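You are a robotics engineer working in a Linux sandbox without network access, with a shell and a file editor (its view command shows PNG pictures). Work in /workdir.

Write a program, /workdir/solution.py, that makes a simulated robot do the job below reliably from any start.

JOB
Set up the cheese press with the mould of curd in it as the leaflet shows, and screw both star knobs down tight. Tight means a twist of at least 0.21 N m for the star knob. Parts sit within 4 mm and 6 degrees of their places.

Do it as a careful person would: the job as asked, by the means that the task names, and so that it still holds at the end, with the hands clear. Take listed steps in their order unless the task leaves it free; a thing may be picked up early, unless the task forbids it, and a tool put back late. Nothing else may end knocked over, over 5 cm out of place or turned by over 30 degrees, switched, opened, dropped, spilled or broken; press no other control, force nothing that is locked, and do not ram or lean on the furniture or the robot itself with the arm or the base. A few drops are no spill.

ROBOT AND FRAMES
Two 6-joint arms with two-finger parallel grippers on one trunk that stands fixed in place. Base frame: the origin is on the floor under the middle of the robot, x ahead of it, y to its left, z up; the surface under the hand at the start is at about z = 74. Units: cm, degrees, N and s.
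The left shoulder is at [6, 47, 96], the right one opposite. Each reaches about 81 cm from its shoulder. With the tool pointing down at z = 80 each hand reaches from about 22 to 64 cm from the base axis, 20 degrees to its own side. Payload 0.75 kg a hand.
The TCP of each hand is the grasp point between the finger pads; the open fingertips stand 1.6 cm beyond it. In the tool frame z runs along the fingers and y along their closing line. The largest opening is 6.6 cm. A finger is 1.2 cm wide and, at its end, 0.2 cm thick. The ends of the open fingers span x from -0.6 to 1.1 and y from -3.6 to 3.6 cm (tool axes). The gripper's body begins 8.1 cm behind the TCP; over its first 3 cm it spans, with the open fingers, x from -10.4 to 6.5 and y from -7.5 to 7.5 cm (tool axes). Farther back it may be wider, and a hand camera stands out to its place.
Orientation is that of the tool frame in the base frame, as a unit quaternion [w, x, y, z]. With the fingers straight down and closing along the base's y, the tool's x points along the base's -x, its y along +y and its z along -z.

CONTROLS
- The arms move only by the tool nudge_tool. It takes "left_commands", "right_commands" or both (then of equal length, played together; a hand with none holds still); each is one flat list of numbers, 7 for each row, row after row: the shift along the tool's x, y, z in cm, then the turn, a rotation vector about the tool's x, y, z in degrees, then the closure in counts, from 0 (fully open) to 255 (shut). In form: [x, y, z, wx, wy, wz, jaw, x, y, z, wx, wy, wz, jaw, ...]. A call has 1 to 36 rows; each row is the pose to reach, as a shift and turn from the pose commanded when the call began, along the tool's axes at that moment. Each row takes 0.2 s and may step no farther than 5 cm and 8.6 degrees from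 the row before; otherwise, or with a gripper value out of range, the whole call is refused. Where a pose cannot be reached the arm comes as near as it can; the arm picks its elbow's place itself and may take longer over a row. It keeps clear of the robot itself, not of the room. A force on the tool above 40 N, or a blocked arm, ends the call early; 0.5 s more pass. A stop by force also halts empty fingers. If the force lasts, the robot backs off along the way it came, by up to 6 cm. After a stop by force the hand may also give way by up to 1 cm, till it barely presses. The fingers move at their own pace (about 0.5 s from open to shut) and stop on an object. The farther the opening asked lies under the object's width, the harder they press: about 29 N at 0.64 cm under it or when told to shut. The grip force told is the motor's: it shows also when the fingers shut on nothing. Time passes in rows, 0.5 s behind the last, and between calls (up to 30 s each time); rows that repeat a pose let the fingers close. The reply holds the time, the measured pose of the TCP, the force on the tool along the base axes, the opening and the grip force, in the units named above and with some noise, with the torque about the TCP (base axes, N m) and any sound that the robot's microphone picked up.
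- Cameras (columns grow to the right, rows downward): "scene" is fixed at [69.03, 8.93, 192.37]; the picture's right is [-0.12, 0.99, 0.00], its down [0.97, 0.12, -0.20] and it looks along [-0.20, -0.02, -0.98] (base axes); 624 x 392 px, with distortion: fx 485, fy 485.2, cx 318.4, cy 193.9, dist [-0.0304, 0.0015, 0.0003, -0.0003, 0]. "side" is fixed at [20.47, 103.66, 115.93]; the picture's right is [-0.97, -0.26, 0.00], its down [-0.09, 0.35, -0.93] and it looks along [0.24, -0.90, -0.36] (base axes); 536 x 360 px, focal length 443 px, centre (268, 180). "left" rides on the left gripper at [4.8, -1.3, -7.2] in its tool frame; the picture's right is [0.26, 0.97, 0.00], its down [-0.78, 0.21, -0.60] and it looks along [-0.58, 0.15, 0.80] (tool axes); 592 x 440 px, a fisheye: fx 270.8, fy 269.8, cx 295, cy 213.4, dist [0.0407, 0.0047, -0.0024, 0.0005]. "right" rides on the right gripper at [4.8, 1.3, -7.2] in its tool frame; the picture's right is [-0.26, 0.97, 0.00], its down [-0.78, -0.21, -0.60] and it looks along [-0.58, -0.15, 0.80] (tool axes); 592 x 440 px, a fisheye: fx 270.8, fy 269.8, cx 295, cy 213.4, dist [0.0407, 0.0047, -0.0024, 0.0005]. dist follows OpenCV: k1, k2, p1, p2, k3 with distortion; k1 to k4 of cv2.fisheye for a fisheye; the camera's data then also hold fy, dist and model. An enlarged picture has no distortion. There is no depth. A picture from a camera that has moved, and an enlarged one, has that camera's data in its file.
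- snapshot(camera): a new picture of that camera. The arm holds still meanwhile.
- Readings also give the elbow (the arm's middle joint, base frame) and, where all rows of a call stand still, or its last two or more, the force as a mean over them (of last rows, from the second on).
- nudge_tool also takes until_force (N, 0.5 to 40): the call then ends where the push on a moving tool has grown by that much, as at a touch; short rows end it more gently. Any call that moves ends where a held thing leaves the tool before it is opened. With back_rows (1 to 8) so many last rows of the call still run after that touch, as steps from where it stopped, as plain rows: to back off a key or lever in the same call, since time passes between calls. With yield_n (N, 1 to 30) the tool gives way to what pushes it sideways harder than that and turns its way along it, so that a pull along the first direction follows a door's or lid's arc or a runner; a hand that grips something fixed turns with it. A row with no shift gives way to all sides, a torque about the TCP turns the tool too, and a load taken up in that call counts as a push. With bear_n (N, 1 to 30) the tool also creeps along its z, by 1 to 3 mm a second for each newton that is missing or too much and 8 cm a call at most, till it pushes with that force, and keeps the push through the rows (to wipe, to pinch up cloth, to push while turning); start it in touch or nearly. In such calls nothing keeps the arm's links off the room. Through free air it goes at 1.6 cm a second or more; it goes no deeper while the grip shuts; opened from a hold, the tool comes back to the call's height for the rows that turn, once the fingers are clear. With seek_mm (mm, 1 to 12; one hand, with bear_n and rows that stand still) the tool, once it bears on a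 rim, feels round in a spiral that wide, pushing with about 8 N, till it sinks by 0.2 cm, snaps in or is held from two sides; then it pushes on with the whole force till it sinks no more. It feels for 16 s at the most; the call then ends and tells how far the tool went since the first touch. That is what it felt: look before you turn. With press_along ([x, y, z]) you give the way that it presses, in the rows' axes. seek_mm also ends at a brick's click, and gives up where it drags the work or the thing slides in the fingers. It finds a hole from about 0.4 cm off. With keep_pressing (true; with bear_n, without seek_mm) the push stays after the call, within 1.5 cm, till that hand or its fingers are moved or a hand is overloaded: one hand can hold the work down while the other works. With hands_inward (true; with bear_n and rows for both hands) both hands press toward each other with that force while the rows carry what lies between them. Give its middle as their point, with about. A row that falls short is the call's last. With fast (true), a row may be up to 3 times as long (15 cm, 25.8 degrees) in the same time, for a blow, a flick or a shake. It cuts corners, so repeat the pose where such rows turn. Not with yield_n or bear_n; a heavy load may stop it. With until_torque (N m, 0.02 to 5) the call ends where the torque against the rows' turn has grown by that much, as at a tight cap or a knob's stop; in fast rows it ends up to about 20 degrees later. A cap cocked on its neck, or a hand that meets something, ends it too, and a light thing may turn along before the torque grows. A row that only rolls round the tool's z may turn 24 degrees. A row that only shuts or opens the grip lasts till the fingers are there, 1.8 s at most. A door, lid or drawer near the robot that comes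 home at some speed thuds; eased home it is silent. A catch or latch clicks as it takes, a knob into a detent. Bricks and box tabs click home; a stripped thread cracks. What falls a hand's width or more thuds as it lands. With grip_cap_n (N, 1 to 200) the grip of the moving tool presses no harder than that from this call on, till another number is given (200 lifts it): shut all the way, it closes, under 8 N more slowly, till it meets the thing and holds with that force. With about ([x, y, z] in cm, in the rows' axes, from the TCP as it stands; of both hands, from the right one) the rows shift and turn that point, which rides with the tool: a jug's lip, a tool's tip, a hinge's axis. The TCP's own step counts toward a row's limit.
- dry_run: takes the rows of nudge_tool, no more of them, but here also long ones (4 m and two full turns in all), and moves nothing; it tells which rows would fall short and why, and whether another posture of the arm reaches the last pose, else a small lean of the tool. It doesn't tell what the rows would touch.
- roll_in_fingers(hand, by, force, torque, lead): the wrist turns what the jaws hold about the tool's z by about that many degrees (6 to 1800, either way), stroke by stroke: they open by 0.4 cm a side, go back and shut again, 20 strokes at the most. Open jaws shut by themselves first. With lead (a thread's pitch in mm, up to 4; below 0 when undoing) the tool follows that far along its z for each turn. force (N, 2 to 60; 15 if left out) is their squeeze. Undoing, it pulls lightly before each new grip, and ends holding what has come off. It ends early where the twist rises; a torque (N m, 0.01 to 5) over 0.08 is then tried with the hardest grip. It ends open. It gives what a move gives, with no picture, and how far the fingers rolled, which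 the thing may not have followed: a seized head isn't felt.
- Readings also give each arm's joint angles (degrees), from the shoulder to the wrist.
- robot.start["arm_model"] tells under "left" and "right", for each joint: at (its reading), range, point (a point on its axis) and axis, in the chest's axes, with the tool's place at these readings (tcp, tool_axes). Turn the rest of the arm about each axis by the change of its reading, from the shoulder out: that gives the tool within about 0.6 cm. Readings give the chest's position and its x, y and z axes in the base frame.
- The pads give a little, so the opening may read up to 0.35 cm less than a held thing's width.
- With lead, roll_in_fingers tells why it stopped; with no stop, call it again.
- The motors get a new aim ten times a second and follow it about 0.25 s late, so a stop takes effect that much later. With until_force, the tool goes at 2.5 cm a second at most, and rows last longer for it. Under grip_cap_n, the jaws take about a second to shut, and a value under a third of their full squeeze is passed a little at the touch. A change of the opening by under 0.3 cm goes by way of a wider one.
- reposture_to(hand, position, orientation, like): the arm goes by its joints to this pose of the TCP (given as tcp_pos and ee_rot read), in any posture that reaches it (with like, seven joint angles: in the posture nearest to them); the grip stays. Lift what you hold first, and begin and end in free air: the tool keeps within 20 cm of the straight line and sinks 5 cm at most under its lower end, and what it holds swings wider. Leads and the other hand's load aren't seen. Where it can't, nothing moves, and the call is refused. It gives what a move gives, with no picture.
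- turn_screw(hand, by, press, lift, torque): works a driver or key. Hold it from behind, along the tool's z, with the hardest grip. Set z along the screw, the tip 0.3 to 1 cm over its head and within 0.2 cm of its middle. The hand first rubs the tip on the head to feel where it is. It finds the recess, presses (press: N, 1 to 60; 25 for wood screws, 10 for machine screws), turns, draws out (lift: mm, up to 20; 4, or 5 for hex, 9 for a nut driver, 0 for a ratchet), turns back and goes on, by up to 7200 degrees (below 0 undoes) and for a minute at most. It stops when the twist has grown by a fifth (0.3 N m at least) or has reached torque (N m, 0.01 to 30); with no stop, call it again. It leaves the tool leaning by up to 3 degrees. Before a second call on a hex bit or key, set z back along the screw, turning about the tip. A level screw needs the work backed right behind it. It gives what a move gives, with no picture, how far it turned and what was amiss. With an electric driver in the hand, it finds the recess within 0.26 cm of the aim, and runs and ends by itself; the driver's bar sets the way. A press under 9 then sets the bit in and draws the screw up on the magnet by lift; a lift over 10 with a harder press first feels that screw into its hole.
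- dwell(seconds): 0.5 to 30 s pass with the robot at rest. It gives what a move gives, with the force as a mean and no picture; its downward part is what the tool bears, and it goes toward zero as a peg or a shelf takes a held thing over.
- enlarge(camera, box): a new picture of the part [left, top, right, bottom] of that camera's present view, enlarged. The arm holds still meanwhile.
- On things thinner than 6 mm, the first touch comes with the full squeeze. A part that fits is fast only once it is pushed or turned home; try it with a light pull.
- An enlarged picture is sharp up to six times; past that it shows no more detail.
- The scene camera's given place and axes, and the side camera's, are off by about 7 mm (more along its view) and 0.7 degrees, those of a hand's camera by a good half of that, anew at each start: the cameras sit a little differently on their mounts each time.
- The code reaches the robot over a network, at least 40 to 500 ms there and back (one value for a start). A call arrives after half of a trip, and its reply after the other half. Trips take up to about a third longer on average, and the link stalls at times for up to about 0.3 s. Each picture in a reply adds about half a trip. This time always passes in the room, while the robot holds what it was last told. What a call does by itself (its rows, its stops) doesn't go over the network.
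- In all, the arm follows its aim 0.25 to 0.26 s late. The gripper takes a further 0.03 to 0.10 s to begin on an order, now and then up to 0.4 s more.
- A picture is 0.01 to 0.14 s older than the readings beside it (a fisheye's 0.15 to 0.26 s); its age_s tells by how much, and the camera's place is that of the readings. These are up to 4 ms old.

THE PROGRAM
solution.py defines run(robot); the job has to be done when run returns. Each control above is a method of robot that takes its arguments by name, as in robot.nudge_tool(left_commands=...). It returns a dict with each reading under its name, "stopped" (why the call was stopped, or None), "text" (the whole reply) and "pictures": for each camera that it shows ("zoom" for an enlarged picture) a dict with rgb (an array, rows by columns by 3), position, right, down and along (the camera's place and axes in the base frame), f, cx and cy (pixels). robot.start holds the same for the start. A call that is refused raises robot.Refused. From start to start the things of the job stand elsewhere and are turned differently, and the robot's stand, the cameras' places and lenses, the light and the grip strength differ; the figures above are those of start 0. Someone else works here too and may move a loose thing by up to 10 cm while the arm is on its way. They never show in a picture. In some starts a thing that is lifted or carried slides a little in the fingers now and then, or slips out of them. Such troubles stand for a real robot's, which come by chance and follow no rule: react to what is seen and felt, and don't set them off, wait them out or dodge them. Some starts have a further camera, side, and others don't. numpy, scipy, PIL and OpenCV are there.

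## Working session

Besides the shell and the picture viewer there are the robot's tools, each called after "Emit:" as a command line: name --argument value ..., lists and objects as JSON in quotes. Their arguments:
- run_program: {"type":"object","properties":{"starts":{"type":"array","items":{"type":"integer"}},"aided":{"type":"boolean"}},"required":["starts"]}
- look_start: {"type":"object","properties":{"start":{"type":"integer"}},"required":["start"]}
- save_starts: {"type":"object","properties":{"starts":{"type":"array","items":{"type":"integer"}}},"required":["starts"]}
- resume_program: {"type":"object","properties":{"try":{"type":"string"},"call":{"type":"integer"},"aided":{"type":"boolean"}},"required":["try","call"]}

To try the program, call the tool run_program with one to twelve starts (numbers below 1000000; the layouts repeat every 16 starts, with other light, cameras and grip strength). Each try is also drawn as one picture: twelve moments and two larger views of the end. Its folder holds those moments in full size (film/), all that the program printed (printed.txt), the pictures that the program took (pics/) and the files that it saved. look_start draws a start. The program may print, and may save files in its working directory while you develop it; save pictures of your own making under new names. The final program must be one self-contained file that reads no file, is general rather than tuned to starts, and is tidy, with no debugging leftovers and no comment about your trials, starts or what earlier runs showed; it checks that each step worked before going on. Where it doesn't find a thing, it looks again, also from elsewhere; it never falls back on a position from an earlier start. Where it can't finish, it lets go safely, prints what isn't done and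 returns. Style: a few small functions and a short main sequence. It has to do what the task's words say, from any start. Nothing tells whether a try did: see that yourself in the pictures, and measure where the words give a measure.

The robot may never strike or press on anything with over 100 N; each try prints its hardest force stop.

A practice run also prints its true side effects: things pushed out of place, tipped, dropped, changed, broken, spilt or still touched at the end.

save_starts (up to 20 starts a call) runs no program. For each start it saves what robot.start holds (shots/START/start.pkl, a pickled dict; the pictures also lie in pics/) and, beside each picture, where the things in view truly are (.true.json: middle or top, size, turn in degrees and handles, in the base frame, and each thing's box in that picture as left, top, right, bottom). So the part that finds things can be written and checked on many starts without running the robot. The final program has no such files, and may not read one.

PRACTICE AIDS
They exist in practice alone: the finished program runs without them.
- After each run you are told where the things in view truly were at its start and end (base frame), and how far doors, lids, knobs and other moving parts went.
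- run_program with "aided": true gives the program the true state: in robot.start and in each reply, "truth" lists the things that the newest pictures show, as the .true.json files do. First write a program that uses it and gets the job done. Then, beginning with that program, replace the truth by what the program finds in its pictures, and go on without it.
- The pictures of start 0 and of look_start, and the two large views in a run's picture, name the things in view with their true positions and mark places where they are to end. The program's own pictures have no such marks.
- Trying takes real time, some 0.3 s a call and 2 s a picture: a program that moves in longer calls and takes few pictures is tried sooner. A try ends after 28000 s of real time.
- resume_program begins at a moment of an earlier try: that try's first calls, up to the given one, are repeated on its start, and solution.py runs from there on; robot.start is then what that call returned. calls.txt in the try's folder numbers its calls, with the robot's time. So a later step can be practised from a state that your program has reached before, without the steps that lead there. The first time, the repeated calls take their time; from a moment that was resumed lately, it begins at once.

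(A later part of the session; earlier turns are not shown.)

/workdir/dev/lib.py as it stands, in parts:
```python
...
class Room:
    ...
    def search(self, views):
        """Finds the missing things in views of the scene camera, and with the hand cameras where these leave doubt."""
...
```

```bash
cd /workdir && cat > dev/t_place.py <<'E'
import re,numpy as np
np.set_printoptions(precision=2,suppress=True,linewidth=200,sign=' ')
T='''59: 42.1,7.8; 42.3,7.7; 42.2,7.7; 42.0,7.6; 41.9,7.5; 41.9,7.6; 42.1,7.7
61: 47.7,-8.2; 47.8,-8.3; 48.0,-8.4; 47.9,-8.3; 47.9,-8.2; 47.9,-8.1; 47.7,-8.2
64: 51.6,9.1; 51.6,9.1; 51.8,9.0; 51.7,9.1; 51.7,9.0; 51.8,9.0; 51.6,9.0
65: 43.9,-6.5; 43.9,-6.4; 43.8,-6.5; 44.0,-6.5; 44.0,-6.4; 44.1,-6.4; 44.0,-6.4
66: 53.3,-9.2; 53.2,-9.1; 53.3,-9.2; 53.3,-9.1; 53.4,-9.0; 53.4,-9.0; 53.3,-9.2
67: 41.0,-11.6; 41.0,-11.7; 41.1,-11.8; 41.0,-11.6; 41.1,-11.5; 41.1,-11.5; 41.0,-11.7
68: 40.9,-9.9; 41.0,-10.1; 41.2,-10.2; 41.2,-10.0; 41.3,-10.1; 41.2,-10.1; 40.9,-9.9
70: 41.6,-8.0; 41.6,-7.9; 41.7,-8.0; 41.8,-8.0; 41.8,-7.9; 41.8,-7.9; 41.7,-8.0
71: 44.4,-4.8; 44.4,-4.8; 44.5,-4.9; 44.4,-4.8; 44.5,-4.8; 44.5,-4.8; 44.4,-4.9
73: 40.8,2.4; 40.8,2.4; 40.9,2.3; 40.9,2.4; 40.8,2.5; 40.9,2.5; 40.7,2.4
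74: 48.0,-2.9; 48.1,-3.0; 48.1,-2.9; 48.1,-2.8; 48.2,-2.8; 48.2,-2.9; 47.9,-2.9
79: 44.3,13.4; 44.2,13.5; 44.2,13.5; 44.4,13.4; 44.3,13.5; 44.3,13.6; 44.3,13.4'''
N=['whey pan','draining grid','mould','follower','pressing block','cross bar']; R={n:[] for n in N}
for l in T.splitlines():
    s,v=l.split(':'); v=np.array(re.split('[;,]',v),float).reshape(-1,2); E={}
    for l in open(f'/workdir/runs/031_start{s}/log.txt'):
        m=re.search(r'PLAN (.*?) \[.*\] (left|right) lean ([\d.]+).* to \[(.*)\]',l)
        if m: name,side,lean,to=m[1],m[2],float(m[3]),np.array(m[4].split(),float)
        m=re.search(r'LOWER True \[(.*)\] elbow (\S+) F (\S+)',l)
        if m and to[2]>76: E[name]=(np.array(m[1].split(),float),side[0],lean,float(m[3]))
    for n,t in zip(N,v[1:]-v[0]): R[n].append((s,t,*E[n]))
for n in N:
    print(n)
    if n in N[1:4]:
        for s,t,e,side,lean,F in R[n]: print('  ',s,side,lean,'true',t,'est',e,'diff',t-e[:2],F)
    t=np.array([r[1] for r in R[n]]); e=np.array([r[2][:2] for r in R[n]])
    print('   rms true %.2f est %.2f diff %.2f'%tuple(np.sqrt((a**2).sum(1).mean()) for a in (t,e,t-e)),'mean diff',(t-e).mean(0))
E
python3 dev/t_place.py; awk '$1>=120 && $1<=205' runs/031_start59/log.txt | grep -v "calib miss" | cut -c1-160 | grep -n "" | sed -n '1,95p'
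```

```text
whey pan
   rms true 0.13 est 0.10 diff 0.17 mean diff [-0.01 -0.03]
draining grid
   59 l 30.0 true [ 0.1 -0.1] est [ 0.14 -0.11  0.17] diff [-0.04  0.01] 6.6
   61 l 50.0 true [ 0.3 -0.2] est [ 0.15 -0.04  0.05] diff [ 0.15 -0.16] 3.4
   64 l 30.0 true [ 0.2 -0.1] est [ 0.11 -0.12  0.19] diff [ 0.09  0.02] 5.3
   65 l 35.0 true [-0.1  0. ] est [ 0.   -0.32  0.37] diff [-0.1   0.32] 5.3
   66 l 55.0 true [ 0.  0.] est [ 0.02 -0.04  0.07] diff [-0.02  0.04] 4.5
   67 l 40.0 true [ 0.1 -0.2] est [ 0.13 -0.23  0.11] diff [-0.03  0.03] 3.4
   68 l 45.0 true [ 0.3 -0.3] est [-0.03 -0.21  0.19] diff [ 0.33 -0.09] 8.3
   70 l 30.0 true [ 0.1  0. ] est [ 0.04 -0.2   0.17] diff [ 0.06  0.2 ] 10.7
   71 l 35.0 true [ 0.1 -0.1] est [ 0.09 -0.09  0.14] diff [ 0.01 -0.01] 7.3
   73 l 50.0 true [ 0.1 -0.1] est [ 0.06 -0.12  0.13] diff [ 0.04  0.02] 7.3
   74 l 45.0 true [ 0.1  0. ] est [-0.06 -0.09  0.16] diff [ 0.16  0.09] 5.7
   79 l 40.0 true [-0.1  0.1] est [-0.2  -0.14  0.06] diff [ 0.1   0.24] 6.2
   rms true 0.21 est 0.19 diff 0.19 mean diff [ 0.06  0.06]
mould
   59 l 0.0 true [-0.1 -0.2] est [ 0.   -0.13  0.03] diff [-0.1  -0.07] 12.4
   61 r 0.0 true [ 0.2 -0.1] est [ 0.09  0.08  0.03] diff [ 0.11 -0.18] 14.1
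   64 l 0.0 true [ 0.1  0. ] est [-0.07 -0.1   0.05] diff [ 0.17  0.1 ] 13.7
   65 r 0.0 true [ 0.1  0. ] est [-0.09  0.07  0.01] diff [ 0.19 -0.07] 7.0
   66 r 0.0 true [ 0.   0.1] est [-0.08  0.01 -0.04] diff [ 0.08  0.09] 7.7
   67 r 0.0 true [ 0.  0.] est [-0.04 -0.03 -0.07] diff [ 0.04  0.03] 7.8
   68 r 0.0 true [ 0.3 -0.1] est [-0.01 -0.14 -0.11] diff [ 0.31  0.04] 4.9
   70 r 0.0 true [ 0.2  0. ] est [-0.05 -0.02 -0.05] diff [ 0.25  0.02] 12.9
   71 r 35.0 true [ 0.  0.] est [-0.02  0.02 -0.01] diff [ 0.02 -0.02] 5.2
   73 r 0.0 true [ 0.1  0. ] est [ 0.03 -0.04  0.03] diff [ 0.07  0.04] 13.9
   74 r 0.0 true [ 0.1  0.1] est [-0.01  0.19  0.03] diff [ 0.11 -0.09] 10.3
   79 l 0.0 true [ 0.1  0. ] est [-0.04 -0.09  0.01] diff [ 0.14  0.09] 14.7
   rms true 0.16 est 0.11 diff 0.18 mean diff [ 0.12 -0.  ]
follower
   59 r 25.0 true [-0.2 -0.3] est [-0.02  0.26 -0.01] diff [-0.18 -0.56] 12.6
   61 r 55.0 true [ 0.2  0. ] est [ 0.2  -0.03  0.2 ] diff [-0.    0.03] 3.5
   64 l 10.0 true [ 0.1 -0.1] est [ 0.14 -0.05 -0.  ] diff [-0.04 -0.05] 9.5
   65 r 5.0 true [ 0.1  0.1] est [ 0.11 -0.06  0.15] diff [-0.01  0.16] 9.7
   66 r 10.0 true [ 0.1  0.2] est [ 0.15  0.03  0.15] diff [-0.05  0.17] 10.0
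   67 r 0.0 true [ 0.1  0.1] est [-0.02  0.03  0.15] diff [ 0.12  0.07] 9.5
   68 r 15.0 true [ 0.4 -0.2] est [ 0.04  0.12  0.05] diff [ 0.36 -0.32] 8.5
   70 r 0.0 true [ 0.2  0.1] est [ 0.02  0.16  0.11] diff [ 0.18 -0.06] 15.3
   71 r 0.0 true [ 0.1  0. ] est [ 0.11  0.04  0.16] diff [-0.01 -0.04] 14.1
   73 r 10.0 true [ 0.   0.1] est [ 0.12  0.12  0.2 ] diff [-0.12 -0.02] 14.7
   74 r 15.0 true [ 0.2  0.1] est [ 0.18  0.1   0.24] diff [ 0.02  0.  ] 3.2
   79 r 45.0 true [ 0.   0.1] est [ 0.08 -0.01  0.15] diff [-0.08  0.11] 4.1
   rms true 0.23 est 0.16 diff 0.25 mean diff [ 0.02 -0.04]
pressing block
   rms true 0.22 est 0.14 diff 0.17 mean diff [ 0.07 -0.02]
cross bar
   rms true 0.09 est 0.11 diff 0.13 mean diff [-0.04 -0.03]
1:120   moved [ 0.17 -0.14  0.53 -0.74 -0.34 -0.31] F [1.0, -0.6, -5.6]
2:122   fit mould match 0.65 n 149 moved [ 0.02  0.03 -0.03  0.08 -0.1   0.51] sd [0.05 0.   0.02 0.15 0.12 0.67]
3:122   fit mould match 0.66 n 149 moved [ 0.    0.03 -0.02  0.08 -0.12  0.78] sd [0.06 0.   0.02 0.15 0.12 0.93]
4:124   fit base match 0.85 n 316 moved [ 0.01 -0.01  0.    0.    0.    0.03] sd [0.01 0.01 0.   0.   0.   0.05]
5:124   fit base match 0.85 n 316 moved [ 0.01 -0.01  0.    0.    0.    0.05] sd [0.01 0.01 0.   0.   0.   0.06]
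6:124 PRESS 0.85 316 True [-0.01  0.01  0.    0.    0.    0.03]
7:126   fit base match 0.66 n 163 moved [-0.01  0.06 -0.06 -0.1   0.07 -0.  ] sd [0.03 0.02 0.03 0.05 0.07 0.04]
8:126   fit mould match 0.65 n 149 moved [ 0.04  0.02 -0.03  0.36 -0.04  0.37] sd [0.05 0.   0.02 0.15 0.12 0.67]
9:126   fit mould match 0.65 n 149 moved [ 0.04  0.02 -0.03  0.38 -0.06  0.37] sd [0.06 0.   0.02 0.15 0.12 0.93]
10:127   moved [-0.02 -0.09  0.17 -0.44 -0.   -0.13] F [0.6, -0.8, -0.2]
11:129   fit base match 0.66 n 152 moved [-0.04  0.09 -0.09 -0.08  0.02  0.01] sd [0.03 0.02 0.03 0.05 0.07 0.04]
12:129   fit mould match 0.66 n 149 moved [ 0.03  0.02 -0.04  0.28  0.03  0.37] sd [0.05 0.   0.02 0.15 0.12 0.67]
13:129   fit mould match 0.66 n 149 moved [ 0.03  0.02 -0.04  0.29  0.02  0.51] sd [0.06 0.   0.02 0.15 0.12 0.93]
14:129   settled [-0.04 -0.04  0.29 -0.4  -0.08 -0.12]
15:130   moved [ 0.28  0.07  0.13  0.   -0.34  0.09] F [0.8, -0.4, -0.5]
16:131   moved [ 0.08  0.01  0.12 -0.19  0.    0.3 ] F [1.4, -1.7, -0.6]
17:132   moved [-0.    0.13 -0.28  0.01  0.08  0.06] F [1.7, -0.2, 12.4]
18:132 LOWER True [ 0.   -0.13  0.03] elbow 77.4 F 12.4
19:133   jaw 1.9 -> 1.87
20:134   moved [-0.05 -0.06 -0.27  0.23  0.04  0.19] F [-0.4, -0.2, -2.4]
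21:136   fit base match 0.64 n 266 moved [-0.    0.05 -0.07 -0.05  0.04  0.03] sd [0.04 0.02 0.02 0.05 0.07 0.03]
22:136   fit mould match 0.75 n 150 moved [-0.02 -0.11  0.1  -0.07 -0.05  0.02] sd [0.01 0.01 0.02 0.26 0.14 0.86]
23:136   fit mould match 0.78 n 147 moved [-0.02 -0.1   0.11  0.01 -0.09  0.25] sd [0.01 0.02 0.02 0.3  0.15 1.44]
24:136 PUT 4
25:136 CHECKPOINT 136 mould
26:136 PLAN follower [ 28.51 -27.63  74.  ] right lean 25.0 cost 15.78 grip [ 0.01 -0.01  3.87] to [42.69  7.44 83.3 ]
27:137   jaw 3.8 -> 3.8
28:141   fit follower match 0.71 n 165 moved [ 0.   -0.02  0.    0.    0.    0.  ] sd [0.01 0.01 0.   0.   0.   0.  ]
29:141   fit follower match 0.7 n 164 moved [ 0.   -0.03  0.    0.    0.    0.  ] sd [0.01 0.01 0.   0.   0.   0.  ]
30:142   moved [ 0.15 -0.05 -0.03  0.08 -0.31 -0.13] F [1.2, -0.3, 2.4]
31:143   settled [ 0.12 -0.01 -0.03  0.05 -0.29 -0.12]
32:144   moved [ 0.02  0.1  -0.06  0.21 -0.04 -0.09] F [1.1, 1.8, 3.2]
33:144   settled [ 0.02  0.1  -0.06  0.21 -0.04 -0.09]
34:145   jaw 0 -> 2.07
35:146   moved [ 0.15  0.08 -0.07 -0.13 -0.37 -0.22] F [0.5, -0.6, -4.4]
36:148   fit follower match 0.67 n 152 moved [-0.04 -0.01  0.07  0.36 -1.26 -0.02] sd [0.01 0.01 0.01 0.12 0.2  0.85]
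37:148   fit follower match 0.69 n 153 moved [-0.04 -0.05  0.08  0.79 -1.11 -0.17] sd [0.01 0.01 0.01 0.13 0.2  1.2 ]
38:150   fit base match 0.83 n 328 moved [ 0.01 -0.01  0.    0.    0.    0.02] sd [0.01 0.01 0.   0.   0.   0.05]
39:150   fit base match 0.83 n 328 moved [ 0.01 -0.01  0.    0.    0.    0.03] sd [0.01 0.01 0.   0.   0.   0.06]
40:150 PRESS 0.83 328 True [-0.01  0.    0.    0.    0.    0.02]
41:152   fit base match 0.76 n 269 moved [-0.04 -0.01 -0.01 -0.03 -0.04  0.05] sd [0.02 0.02 0.02 0.05 0.05 0.06]
42:152   fit follower match 0.72 n 153 moved [-0.01 -0.    0.02  0.02 -0.32  0.22] sd [0.01 0.01 0.01 0.12 0.19 0.83]
43:152   fit follower match 0.71 n 154 moved [-0.02 -0.01  0.02  0.13 -0.34  1.02] sd [0.01 0.01 0.01 0.12 0.19 1.19]
44:153   moved [ 0.25 -0.02 -0.02 -0.11 -0.35  0.15] F [8.2, 12.9, 0.6]
45:155   fit base match 0.74 n 262 moved [-0.05 -0.02 -0.02 -0.02 -0.06  0.06] sd [0.03 0.02 0.02 0.06 0.05 0.07]
46:155   fit follower match 0.73 n 154 moved [-0.04 -0.02  0.03  0.26 -0.23  0.46] sd [0.01 0.01 0.01 0.11 0.18 0.83]
47:155   fit follower match 0.72 n 155 moved [-0.04 -0.02  0.03  0.24 -0.22  1.21] sd [0.01 0.01 0.01 0.11 0.19 1.19]
48:157   settled [ 0.    0.04 -0.33 -0.3  -0.59 -0.17]
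49:158   moved [ 0.12 -0.02  0.4   0.04 -0.32 -0.11] F [1.9, 1.4, 2.7]
50:159   moved [ 0.02 -0.26 -0.24 -0.55  0.24 -0.15] F [3.3, 5.4, 12.6]
51:159 LOWER True [-0.02  0.26 -0.01] elbow 41.8 F 12.6
52:160   jaw 3.8 -> 3.85
53:161   moved [-0.02 -0.01 -0.35 -0.19 -0.18  0.01] F [-1.6, -1.3, -3.5]
54:163   fit base match 0.72 n 265 moved [-0.04  0.01 -0.01 -0.03 -0.03  0.04] sd [0.03 0.02 0.02 0.06 0.05 0.07]
55:163   fit follower match 0.66 n 129 moved [-0.12  0.18  0.11  0.21 -0.33  0.07] sd [0.01 0.02 0.02 0.17 0.16 0.94]
56:163   fit follower match 0.67 n 106 moved [-0.19  0.1   0.24  0.79 -0.23  1.21] sd [0.02 0.02 0.04 0.27 0.2  2.08]
57:163 PUT 5
58:163 CHECKPOINT 163 follower
59:163 PLAN pressing block [ 67.   -14.89  74.  ] right lean 40.0 cost 21.2 grip [-0.1  -0.06  4.88] to [42.69  7.44 84.1 ]
60:164   jaw 6.4 -> 6.44
61:167   fit pressing block match 0.74 n 68 moved [ 0.02 -0.04  0.    0.    0.    0.  ] sd [0.01 0.01 0.   0.   0.   0.  ]
62:167   fit pressing block match 0.74 n 68 moved [ 0.02 -0.03  0.    0.    0.    0.  ] sd [0.01 0.01 0.   0.   0.   0.  ]
63:168   moved [-0.12 -0.08 -0.09 -0.44  0.44 -0.22] F [3.7, 1.7, 2.5]
64:168   settled [-0.12 -0.08 -0.09 -0.44  0.44 -0.22]
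65:169   moved [ 0.07 -0.13  0.17 -0.15  0.11 -0.05] F [-4.6, -3.4, 1.2]
66:171   moved [ 0.08 -0.16 -0.09  0.03 -0.23 -0.23] F [-1.0, -1.4, -3.1]
67:173   moved [ 0.27  0.21  0.53  0.26 -0.56 -0.09] F [1.8, 1.2, 0.8]
68:174   moved [ 0.38  0.14  0.77  0.33 -0.76 -0.08] F [-9.1, -4.5, 1.7]
69:175   moved [-0.08 -0.06 -0.32  0.02 -0.02 -0.03] F [1.2, 0.5, -2.7]
70:175   settled [-0.08 -0.06 -0.32  0.02 -0.02 -0.03]
71:176   jaw 0 -> 4.68
72:177   moved [ 0.06  0.04 -0.01  0.03  0.01  0.04] F [-0.8, -0.4, -4.2]
73:180   fit pressing block match 0.69 n 87 moved [ 0.05  0.01  0.12 -0.53 -1.25 -0.03] sd [0.01 0.01 0.   0.06 0.05 0.9 ]
74:180   fit pressing block match 0.69 n 87 moved [ 0.05  0.01  0.12 -0.56 -1.24 -0.25] sd [0.01 0.01 0.   0.06 0.05 1.45]
75:182   fit base match 0.85 n 328 moved [ 0.01 -0.    0.    0.    0.    0.05] sd [0.01 0.01 0.   0.   0.   0.05]
76:182   fit base match 0.85 n 328 moved [0.01 0.   0.   0.   0.   0.1 ] sd [0.01 0.01 0.   0.   0.   0.06]
77:182 PRESS 0.85 328 True [-0.01  0.    0.    0.    0.    0.05]
78:184   fit base match 0.8 n 164 moved [-0.05 -0.01 -0.04 -0.01 -0.06  0.03] sd [0.02 0.02 0.06 0.06 0.09 0.07]
79:185   fit pressing block match 0.75 n 87 moved [ 0.03  0.02  0.03 -0.58 -1.08  0.01] sd [0.01 0.   0.   0.06 0.05 0.89]
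80:185   fit pressing block match 0.75 n 87 moved [ 0.03  0.02  0.03 -0.57 -1.08  0.07] sd [0.01 0.01 0.   0.07 0.05 1.41]
81:186   moved [ 0.17  0.07  0.41  0.63 -0.36 -0.16] F [1.2, 3.1, 1.4]
82:188   fit base match 0.83 n 159 moved [-0.04 -0.02 -0.05 -0.   -0.07  0.05] sd [0.02 0.02 0.04 0.06 0.08 0.07]
83:189   fit pressing block match 0.7 n 87 moved [ 0.03  0.01  0.03 -0.66 -1.06 -0.03] sd [0.01 0.01 0.   0.07 0.05 0.9 ]
84:189   fit pressing block match 0.72 n 87 moved [ 0.03  0.01  0.03 -0.61 -1.07 -0.09] sd [0.01 0.01 0.   0.07 0.05 1.44]
85:191   moved [ 0.07  0.02 -0.05  0.01 -0.42  0.14] F [6.2, 9.4, -0.6]
86:195   settled [ 0.08  0.01 -0.11 -0.23 -0.61 -0.31]
87:197   moved [ 0.26  0.14  0.04  0.16 -0.55  0.1 ] F [1.2, 1.3, 2.2]
88:198   moved [ 0.27 -0.02 -0.34 -0.21 -0.2  -0.07] F [-0.9, -0.9, 3.2]
89:198 LOWER True [-0.27  0.02  0.09] elbow 65.5 F 3.2
90:199   jaw 6.4 -> 6.38
91:200   moved [ 0.17 -0.02 -0.42 -0.37 -0.04 -0.24] F [0.7, -0.6, -4.4]
92:202   fit base match 0.78 n 163 moved [-0.01 -0.02 -0.02 -0.    0.01  0.02] sd [0.02 0.03 0.06 0.06 0.09 0.07]
93:202   fit pressing block match 0.66 n 65 moved [-0.23 -0.06 -0.09  0.21 -0.75 -0.08] sd [0.03 0.02 0.03 0.23 0.34 0.95]
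94:202   fit pressing block match 0.7 n 62 moved [-0.28 -0.07 -0.04  0.49 -0.28  2.02] sd [0.03 0.04 0.03 0.41 0.42 1.78]
95:202 PUT 6
```

```bash
cd /workdir && wc -l src/*.py && cat src/g_arm.py
```

```text
   89 src/a_geometry.py
  103 src/b_shapes.py
  171 src/c_parts.py
  162 src/d_vision.py
  132 src/e_table.py
  144 src/f_survey.py
  247 src/g_arm.py
  215 src/h_room.py
  232 src/i_plan.py
  173 src/j_skills.py
   73 src/k_screw.py
   62 src/l_main.py
 1803 total
# ---------------------------------------------------------------- the arms

UPPER_ARM, ELBOW_OFFSET, FOREARM = 30.0, 6.0, 30.0
LOWEST = np.array([-170, -100, 24, -168, 16, -170])
HIGHEST = np.array([170, 70, 160, 168, 122, 170])
OPEN = 6.6


def tool(place, yaw, lean=0):
    """A pose of the tool that points down and leans its tip out along yaw."""
    return pose(place) @ turn("z", yaw) @ turn("y", -np.asarray(lean)) @ DOWN


def slack(joints):
    """How far the joints stay from their limits, and the wrist from lying straight."""
    return np.minimum(joints - LOWEST, HIGHEST - joints).min(-1)


class Linkage:
    """The kinematics of one arm as drawn."""

    def __init__(self, shoulder):
        self.shoulder = np.asarray(shoulder)
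        self.mirror = np.array([1, 0, 0, 1, 0, 1]) * (-np.sign(shoulder[1]) - 1) + 1

    def frames(self, joints):
        """The poses of the elbow, whose x runs along the forearm, and of the tool."""
        q = np.moveaxis(joints * self.mirror, -1, 0)
        elbow = (pose(self.shoulder) @ turn("z", q[0]) @ turn("y", q[1])
                 @ shift(ELBOW_OFFSET, 0, UPPER_ARM) @ turn("y", q[2] - 90))
        wrist = elbow @ shift(FOREARM) @ turn("x", q[3]) @ turn("y", q[4]) @ turn("x", q[5])
        return elbow, wrist @ turn("y", 90) @ shift(z=HAND)

    def forward(self, joints):
        return self.frames(joints)[1]

    def inverse(self, T):
        x, y, z = np.moveaxis(T[..., :3, 3] - HAND * T[..., :3, 2] - self.shoulder, -1, 0)
        reach, upper = np.sqrt(x * x + y * y + z * z), np.hypot(UPPER_ARM, ELBOW_OFFSET)
        angle = lambda y, x: np.degrees(np.arctan2(y, x))
        corner = lambda a, b: np.degrees(np.arccos(np.clip((a * a + reach ** 2 - b * b) / (2 * a * reach), -1, 1)))
        yaw, rise = angle(y, x), angle(z, np.hypot(x, y))
        lift = 90 - rise - corner(upper, FOREARM) - angle(ELBOW_OFFSET, UPPER_ARM)
        pitch = corner(FOREARM, upper) - rise
        H = turn("y", -pitch) @ turn("z", -yaw) @ T @ turn("y", -90)
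        wrist = (angle(H[..., 1, 0], -H[..., 2, 0]), angle(np.hypot(H[..., 1, 0], H[..., 2, 0]), H[..., 0, 0]),
                 angle(H[..., 0, 1], H[..., 0, 2]))
        return np.stack([yaw, lift, pitch + 90 - lift, *wrist], -1) * self.mirror

    def lead(self, joints, way):
        """How far the commands must run ahead of joints that move this way, for friction and weight."""
        elbow, T = self.frames(joints + np.r_[np.zeros((1, 6)), np.eye(6)])
        height = (elbow @ [8.6, 0, 0, 1.22] + T @ [-1.3, 0, -6.8, 0.65])[:, 2]
        load = 5.6 * (height[0] - height[1:])
        friction = np.array([0.16, 0.0, 0.2, 0.22, 0.22, 0.2]) + abs(load) * [0, 0.185, 0.12, 0.1, 0.1, 0]
        return way * friction - load * [0, 0.22, 0.09, 0.2, 0.2, 0]


class Calibration:
    """Learns from located pictures where the tool truly is for given joint readings."""
    SPREAD = np.r_[[1.5] * 3, [0.7, 0.7, 1.0], [3.0] * 6, [0.1] * 3, [0.3] * 3]

    def __init__(self, linkage):
        self.linkage, self.errors = linkage, np.zeros(18)
        self.joints, self.poses, self.noise = np.zeros((0, 6)), np.zeros((0, 4, 4)), np.zeros((0, 6))
        self.weights = np.zeros((0, 6))

    def rigid(self, joints, errors):
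        return self.stand(errors) @ self.linkage.forward(joints + errors[6:12]) @ motion(errors[12:])

    @staticmethod
    def stand(errors):
        return shift(45, 0, TABLE) @ motion(errors[:6]) @ shift(-45, 0, -TABLE)

    def likeness(self, joints):
        return np.exp(-0.5 * ((joints[..., None, :] - self.joints) ** 2).sum(-1) / 30 ** 2)

    def add(self, joints, T, noise):
        self.joints, self.poses, self.noise = [np.r_[old[-59:], [new]] for old, new in
                                               zip((self.joints, self.poses, self.noise), (joints, T, noise))]
        misses = lambda errors: between(self.rigid(self.joints, errors), self.poses)
        local = np.array([0.1] * 3 + [0.2] * 3)
        costs = lambda errors: np.r_[(misses(errors) / np.hypot(self.noise, local)).ravel(), errors / self.SPREAD]
        self.errors = least_squares(costs, self.errors, loss="soft_l1", max_nfev=6).x
        age = 1 - 0.5 ** np.arange(len(self.joints))[::-1, None]
        noise = (self.noise / local) ** 2 + 0.6 * age
        self.weights = np.stack([np.linalg.solve(self.likeness(self.joints) + np.diag(n), m)
                                 for n, m in zip(noise.T, misses(self.errors).T)], 1)

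    def forward(self, joints):
        return self.rigid(joints, self.errors) @ motion(self.likeness(joints) @ self.weights)

    def frames(self, joints):
        return self.stand(self.errors) @ self.linkage.frames(joints + self.errors[6:12])[0], self.forward(joints)

    def rough_inverse(self, T):
        return self.linkage.inverse(inv(self.stand(self.errors)) @ T @ inv(motion(self.errors[12:]))) - self.errors[6:12]

    def inverse(self, T):
        return self.rough_inverse(T @ motion(-self.likeness(self.rough_inverse(T)) @ self.weights))


def spaced(poses, pace):
    """Picks rows out of a dense way of poses, setting out and ending gently."""
    steps = between(poses[:-1], poses[1:])
    way = np.r_[0, np.cumsum(np.maximum(norm(steps[:, :3], axis=1) / 4.2, norm(steps[:, 3:], axis=1) / 7.5))]
    count = int(way[-1] / pace + 0.8) + 1
    speeds = np.minimum(1, 0.55 + 0.45 * np.minimum(np.arange(count), np.arange(count)[::-1]))
    return np.interp(np.cumsum(speeds) / speeds.sum() * way[-1], way + 1e-9 * np.arange(len(way)), np.arange(len(way)))


class Load:
    """A held thing: its pose in the tool as it was taken and as last seen, the seat it came from and the one it is over."""

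    def __init__(self, thing, grip, thick, origin):
        self.thing, self.taken, self.grip, self.thick = thing, grip, grip, thick
        self.origin = self.over = origin


class Arm:
    """One arm, moved in true poses."""

    def __init__(self, robot, side):
        self.robot, self.side = robot, side
        self.linkage = Linkage(np.add(robot.start["arm_model"][side]["point"][1], robot.start["chest position"]))
        self.calibration = Calibration(self.linkage)
        self.read(robot.start)
        self.command, self.jaw = None, 0.0
        self.mount = inv(self.reading) @ View(robot.start["pictures"][side]).pose
        self.trim, self.load = np.zeros((2, 6)), None

    def read(self, reply):
        w, x, y, z = reply[self.side + "_ee_rot"]
        self.reading = pose(reply[self.side + "_tcp_pos"], Rotation.from_quat([x, y, z, w]).as_matrix())
        self.joints = np.delete(reply[self.side + "_joint angles"], 2)
        self.width, self.twist = reply[self.side + "_width"], reply[self.side + "_moment"][2]
        self.reply = reply

    @property
    def pose(self):
        return self.calibration.forward(self.joints)

    @property
    def at_shoulder_height(self):
        return abs(self.pose[2, 3] - self.linkage.shoulder[2] - 2) < 4.5

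    @property
    def holding(self):
        return bool(self.load) and 0.5 * self.load.thick - 0.03 < self.width < self.load.thick + 0.6

    def send(self, commands, **options):
        """Plays commanded poses as rows; tells whether they ran to their end."""
        for first in range(0, len(commands), 36):
            rows = between(self.command, commands[first:first + 36])
            rows = np.c_[rows, np.full(len(rows), self.jaw)].ravel().tolist()
            self.read(self.robot.nudge_tool(**{self.side + "_commands": rows}, **options))
            self.command = commands[first:first + 36][-1]
            if self.reply["stopped"]:
                self.anchor()
                return False
        return True

    def rest(self):
        self.send(np.array([self.command] * 2))

    def open_to(self, width):
        self.jaw = float(np.clip(255 * (1 - width / OPEN), 0, 255))
        self.rest()

    def dip(self, depth):
        """Sinks by the shoulder alone, straight down at the shoulder's height, while friction holds the other joints."""
        way, start = np.array([0, np.sign(depth), 0, 0, 0, 0]), self.linkage.inverse(self.command)
        angle = np.degrees(depth / norm(self.pose[:2, 3] - self.linkage.shoulder[:2]))
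        goal = np.where(way, self.joints + angle + self.linkage.lead(self.joints, way) + self.trim[int(depth < 0)], start)
        goal[1] = (max if depth > 0 else min)(goal[1], start[1] + angle / 2)
        self.send(self.linkage.forward(np.r_[np.linspace(start, goal, int(abs(depth)) + 4)[1:], [goal]]))

    def anchor(self):
        """Makes the commanded pose known: it is the one that keeps the arm where it is."""
        T = self.linkage.forward(self.joints + self.linkage.lead(self.joints, 0))
        x, y, z, w = Rotation.from_matrix(T[:3, :3]).as_quat().tolist()
        self.read(self.robot.reposture_to(hand=self.side, position=T[:3, 3].tolist(), orientation=[w, x, y, z],
                                          like=np.insert(self.joints, 2, 0).tolist()))
        self.command = T

    def follow(self, path, pace=1.0, free=True, rest=1, **options):
        """Moves along a dense path of joint angles, with commands that make up for friction."""
        path = np.r_[[self.joints], path]
        index = spaced(self.linkage.forward(path), pace)
        path = np.stack([np.interp(np.r_[0, index], np.arange(len(path)), column) for column in path.T], 1)
        lead, commands = self.linkage.inverse(self.command) - self.joints, []
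        for k in range(1, len(path)):
            change = path[min(k + 1, len(path) - 1)] - path[k - 1] if len(path) > 4 else path[-1] - path[0]
            moving, way = abs(change) > 0.07, np.sign(change)
            trim = np.where(way > 0, *self.trim)
            lead = np.where(moving, self.linkage.lead(path[k], way) + trim, lead)
            commands.append(path[k] + lead)
        commands = fill_in(self.command, self.linkage.forward(np.array(commands + commands[-1:] * rest)))
        if not self.send(commands, **options):
            return False
        if free:
            miss = np.clip(path[-1] - self.joints, -0.6, 0.6) * moving
            self.trim = np.clip(self.trim + 0.3 * miss * [way > 0, way < 0], -1, 1)
        return True

    def line(self, goal, start=None):
        """The joint angles along the straight way to a pose."""
        start = self.pose if start is None else start
        step = between(start, goal)
        count = int(max(norm(step[:3]), norm(step[3:]) / 2)) + 2
        return self.calibration.inverse(start @ motion(np.linspace(0, 1, count)[1:, None] * step))

    def move(self, goal, pace=1.0, **options):
        path = self.line(goal)
        if slack(path).min() < -6:
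            raise Trouble("a pose is out of reach")
        return self.follow(path, pace, **options)

    def miss(self, goal, point=np.eye(4)):
        """The shift and turn, along the base axes, that a point of the tool lacks to the goal."""
        here, there = self.pose @ point, goal @ point
        return as_step(pose(there[:3, 3] - here[:3, 3], there[:3, :3] @ here[:3, :3].T))

    def settle(self, goal, point=np.eye(4), level=0.07, height=0.25):
        """Takes out what friction has left of the way to a pose; asks for less when that takes long."""
        for ease in np.maximum(np.arange(-1, 11) / 3, 1):
            miss, pivot = self.miss(goal, point), pose((self.command @ point)[:3, 3])
            if norm(miss[3:]) > 2.5 * ease or abs(miss[2]) > height * ease and not self.at_shoulder_height:
                self.move(goal, 0.5, free=False)
            elif abs(miss[2]) > height * ease:
                self.dip(-miss[2])
            elif norm(miss[:2]) > level * ease or abs(miss[5]) > 6 * level * ease:
                self.send(np.array([pivot @ motion(miss * [0.9, 0.9, 0, 0, 0, 0.9]) @ inv(pivot) @ self.command] * 2))
            else:
                return


def fill_in(start, poses):
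    """Adds poses wherever a step is too long for one row."""
    result = []
    for before, after in zip([start, *poses], poses):
        step = between(before, after)
        count = int(max(norm(step[:3]) / 4.9, norm(step[3:]) / 8.4)) + 1
        result += [before @ motion(step * (k + 1) / count) for k in range(count)]
    return np.array(result)
```

```bash
cd /workdir && cat src/j_skills.py src/k_screw.py
```

```text
# ---------------------------------------------------------------- handling

NUDGES = [(0, 0), (-0.14, 0), (0, 0.14), (0, -0.14), (0.14, 0), (-0.17, 0.2), (-0.17, -0.2), (-0.3, 0),
          (0.15, 0.22), (0.15, -0.22), (0.3, 0), (0, 0)]


def lift(arm, height):
    arm.move(shift(z=height) @ arm.pose, 0.5)


def reach_around(arm, goal):
    """Lowers the open fingers to a pose; where that is at the table, they feel for it."""
    arm.move(shift(z=2.2) @ goal, 0.5)
    arm.settle(shift(z=2.2) @ goal, level=0.15, height=0.5)
    arm.move(goal, 0.3)
    arm.settle(goal, level=0.1)
    if tip_height(goal) < 0.25:
        arm.move(shift(z=-0.5) @ goal, 0.2, free=False)
    if norm(arm.miss(goal)[:3]) > 0.8:
        raise Trouble("the fingers did not get around a part")


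def sight(room, plan):
    """Brings the open hand over a thing and measures it; tells whether it is about as the plan has it."""
    arm, thing, axis = plan.arm, plan.thing, plan.thing.pose[:3, 2]
    arm.open_to(opening(plan.thick))
    room.travel(arm, shift(z=plan.origin.rise) @ thing.pose @ plan.grip)
    near = room.measure(arm, room.look(arm), thing, thing.spread(0.35, 2), thing.spread(1.0, 6))
    return near and norm(thing.pose[:3, 2] - axis) < 0.07


def pick(room, plan):
    """Takes a thing from where it rests and measures how it lies in the fingers."""
    arm, thing = plan.arm, plan.thing
    reach_around(arm, thing.pose @ plan.grip)
    grip = inv(arm.pose) @ thing.pose
    arm.open_to(0)
    arm.load = Load(thing, shift(y=(inv(plan.grip) - grip)[1, 3]) @ grip, plan.thick, Seat(thing.pose, thing.entry))
    if not arm.holding:
        raise Trouble(f"the {thing.name} is not in the fingers")
    lift(arm, plan.origin.rise)
    room.watch(arm, False)


def lower(arm, seat):
    """Lowers the load step by step from just over its guides until it rests; tells whether that is at its seat."""
    height = lambda: (arm.pose @ arm.load.grip - seat.pose)[2, 3]
    guided = seat.entry > 1
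    for step, goal in enumerate([*np.arange(seat.entry - 1.2, 0.3, -1.5), -0.25 if guided else -0.5, -1.1, -1.7]):
        if step == 0 and arm.at_shoulder_height:
            arm.dip(height() - goal)
        else:
            arm.move(shift(z=goal) @ seat.pose @ inv(arm.load.grip), 0.2, free=False)
        stuck = height() > max(min(goal + 1.25, seat.entry - 0.65), 0.55)
        rests = goal + 0.3 < height() < 0.55 or guided and height() < 0.1
        if stuck or rests or not arm.holding:
            break
    return height() < 0.55 and arm.holding


def catch_thread(arm, seat):
    """Presses a knob onto its rod, gives it a first turn and pulls at it lightly; tells whether it is fast."""
    grip = arm.load.grip
    if lower(arm, seat):
        start = shift(z=-0.6) @ upright(arm.pose @ grip)
        arm.follow(arm.calibration.inverse(start @ turn("z", np.linspace(0, -2 * SWINGS[0], 31)) @ inv(grip)), 0.6, False)
    height = arm.pose[2, 3]
    arm.dip(-1.5)
    note("PULL", height, arm.pose[2, 3] - height, arm.reply[arm.side + "_contact_force"])
    if arm.pose[2, 3] > height + 0.3 or not arm.holding:
        return False
    arm.dip(0.1)
    return True


def let_go(arm, seat):
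    """Opens the fingers and draws them up from a thing at a seat."""
    thing = arm.load.thing
    arm.open_to(opening(arm.load.thick))
    arm.load, thing.pose, thing.entry = None, seat.pose.copy(), seat.entry
    lift(arm, seat.rise)


def sits(room, arm, thing, seat):
    """Looks whether a thing sits in its seat in the press; if not, its pose is the one that is seen."""
    room.measure(arm, room.look(arm, True), thing, [0.12, 0.12, 0.12, 0.7, 0.7, 1], [0.5, 0.5, 0.8, 4, 4, 3],
                 possible=lambda place: place[2, 3] > seat.pose[2, 3] - 0.25)
    miss = inv(seat.pose) @ thing.pose
    thing.seated = bool(norm(miss[:2, 3]) < 0.5 and miss[2, 3] < 0.6 and slant(miss) < 6)
    if thing.seated:
        thing.pose = seat.turned(heading(miss)).pose
    return thing.seated


def inspect(room, thing, seat):
    """Looks again, from up to three sides, whether a thing sits in its seat; forgets it if it is not seen there."""
    for _ in range(3):
        ways = takings(room, thing)
        for way in ways:
            way.costs += RANDOM.uniform(0, 30, way.costs.shape)
        plan = cheapest(ways)
        with suppress(Trouble):
            if plan.cost < np.inf:
                plan.arm.open_to(opening(plan.thick))
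                room.travel(plan.arm, shift(z=plan.seat.rise) @ thing.pose @ plan.grip)
                return sits(room, plan.arm, thing, seat)
    room.things.remove(thing)
    raise Trouble(f"the {thing.name} is not seen in the press")


def put(room, arm, seat):
    """Sets the held thing into a seat, trying a little beside it where it sticks."""
    load, at_press = arm.load, bool(seat.carrier)
    thing, aim = load.thing, lambda height: shift(z=height) @ seat.pose @ inv(load.grip)
    enter = catch_thread if at_press and thing.name == "star knob" else lower
    room.travel(arm, aim(seat.rise))
    if at_press and room.follow_press(arm):
        raise Trouble("the press was moved")
    room.watch(arm, at_press)
    load.over = seat
    outward = np.degrees(np.arctan2(*(seat.pose[:2, 3] - arm.linkage.shoulder[:2])[::-1]))
    for nudge in NUDGES:
        arm.move(aim(seat.entry + 0.9), 0.4)
        room.watch(arm, at_press)
        offset = carry(turn("z", outward), np.r_[nudge, 0] - [0.04, 0, 0])
        arm.settle(pose(offset) @ aim(seat.entry + 0.9), load.grip, 0.06 if at_press else 0.2, 0.5)
        if enter(arm, seat):
            break
    else:
        raise Trouble(f"the {thing.name} does not go down to its place")
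    let_go(arm, seat.turned(heading(inv(seat.pose) @ arm.pose @ load.grip)))
    if not at_press:
        thing.pose[2, 3] = rest_height(thing.kind, thing.pose[:3, 3], room.things)
    elif enter is catch_thread:
        thing.seated = True
    else:
        sits(room, arm, thing, seat)


def put_back(room, arm):
    """Sets the held thing down where it came from or on a free spot, else on what lies under it."""
    load = arm.load
    aim = lambda seat, height: shift(z=height) @ seat.pose @ inv(load.grip)

    def within_reach(seat):
        joints = arm.calibration.inverse(aim(seat, [0.3, seat.rise]))
        return slack(joints).min() > -3 and leeway(arm, joints, opening(load.thick), room.obstacles(arm)).min() > 0

    spots = [spot.turned(spin) for spot in free_spots(room, load.thing) for spin in range(0, 360, 60)]
    for seat in itertools.islice(filter(within_reach, [load.origin] * (load.origin.entry == 0) + spots), 4):
        with suppress(Trouble):
            room.travel(arm, aim(seat, seat.rise))
            break
    else:
        here = arm.pose @ load.grip
        seat = Seat(shift(z=TABLE - here[2, 3]) @ here, here[2, 3] - TABLE)
    lower(arm, seat)
    let_go(arm, Seat(arm.pose @ load.grip))


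def empty_hands(room):
    """Puts back what is still held and opens the fingers."""
    for arm in room.arms:
        if arm.holding:
            put_back(room, arm)
        if arm.load:
            load, arm.load = arm.load, None
            load.thing.pose, load.thing.entry = load.over.pose, load.over.entry
            arm.open_to(opening(load.thick))
        elif arm.jaw == 255:
            arm.open_to(opening(arm.width))


# ---------------------------------------------------------------- screwing

PITCH = 0.125
TIGHT = 0.45
TOUCHING = TABLE + 21.5


def stance(room, knob):
    """The arm and the grip from which a knob is best turned, with strokes as long as they come easily."""
    seat = Seat(pose(knob.pose[:3, 3]), 0.5)
    plans = [Plan(Visits(room.obstacles(), arm, knob, seat, SPINS[:4], swing)) for arm in room.arms for swing in SWINGS]
    plan = min(plans, key=lambda plan: plan.cost - 0.15 * plan.swing)
    if np.isinf(plan.cost):
        raise Trouble("a star knob is out of reach")
    return plan


def draw_up(arm, knob, angle):
    """Turns a gripped knob on in small steps, by this angle at most; tells whether its twist at rest shows it tight."""
    axis = arm.reading @ inv(arm.pose) @ knob.pose
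    for _ in range(int(angle / 2.5)):
        arm.send(np.array([axis @ turn("z", -2.5) @ inv(axis) @ arm.command] * 2))
        note("PROBE", heading(arm.pose @ DOWN), heading(arm.command @ DOWN), arm.twist, arm.width, arm.reply[arm.side + "_contact_force"])
        if arm.twist > TIGHT:
            return True
    return False


def knob_heading(room, arm, knob):
    """Looks how a knob on its rod is turned."""
    room.measure(arm, room.look(arm, True), knob, [0.03, 0.03, 0.03, 0, 0, 4], [0.03, 0.03, 0.1, 0, 0, 15])
    return heading(knob.pose)


def screw(room, knob):
    """Turns a knob by strokes down to its washer, or from there by most of a turn; tells whether it stood firm."""
    plan, angle = stance(room, knob), max(300, 360 * (knob.pose[2, 3] - TOUCHING) / PITCH)
    arm, middle, turned = plan.arm, heading(plan.seat.pose), 0.0
    aim = lambda spin: pose(knob.pose[:3, 3]) @ turn("z", middle + spin) @ plan.grip
    spin = lambda: wrap(heading(arm.pose @ inv(plan.grip)) - middle)
    flats = lambda: plan.swing - (plan.swing + middle - heading(knob.pose)) % 60
    swing = lambda to, *more, **options: arm.follow(arm.calibration.inverse(aim(np.linspace(spin(), to, 31))), *more, **options)
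    arm.open_to(opening(plan.thick))
    room.travel(arm, shift(z=3) @ aim(flats()))
    before, tight = knob_heading(room, arm, knob), False
    reach_around(arm, aim(flats()))
    while turned < angle and not tight:
        if turned:
            swing(flats())
            arm.settle(aim(flats()), inv(plan.grip), level=0.2, height=0.35)
        arm.open_to(0)
        if not swing(-plan.swing, 0.9 if knob.pose[2, 3] > TOUCHING + 0.15 else 0.6, False, until_torque=0.3):
            tight = draw_up(arm, knob, min(spin() + plan.swing, 40))
        step = max(flats() - spin(), 0.1)
        note("STROKE", arm.side, 180 - slant(plan.grip), plan.swing, step, knob.pose[2, 3] - TABLE, arm.width, arm.twist, arm.joints[2], arm.miss(aim(spin()), inv(plan.grip))[:3])
        knob.pose, turned = shift(z=-PITCH * step / 360) @ knob.pose @ turn("z", -step), turned + step
        arm.open_to(opening(plan.thick))
    lift(arm, 3)
    if tight and knob.pose[2, 3] > TOUCHING + 0.3:
        raise Trouble("a star knob jams before it is down")
    firm = tight and abs(wrap(knob_heading(room, arm, knob) - before, 60)) < 6
    note("FIRM", tight, firm, turned, wrap(before - heading(knob.pose), 60))
    return firm


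def tighten(room):
    """Screws the knobs down in turn, so that the bar stays level, until neither gives way to a tight twist twice running."""
    proofs = 0
    for _ in range(10):
        proofs = proofs + 1 if all([screw(room, knob) for knob in room.named("star knob")]) else 0
        if proofs == 2:
            return True
    raise Trouble("the star knobs do not come tight")
```

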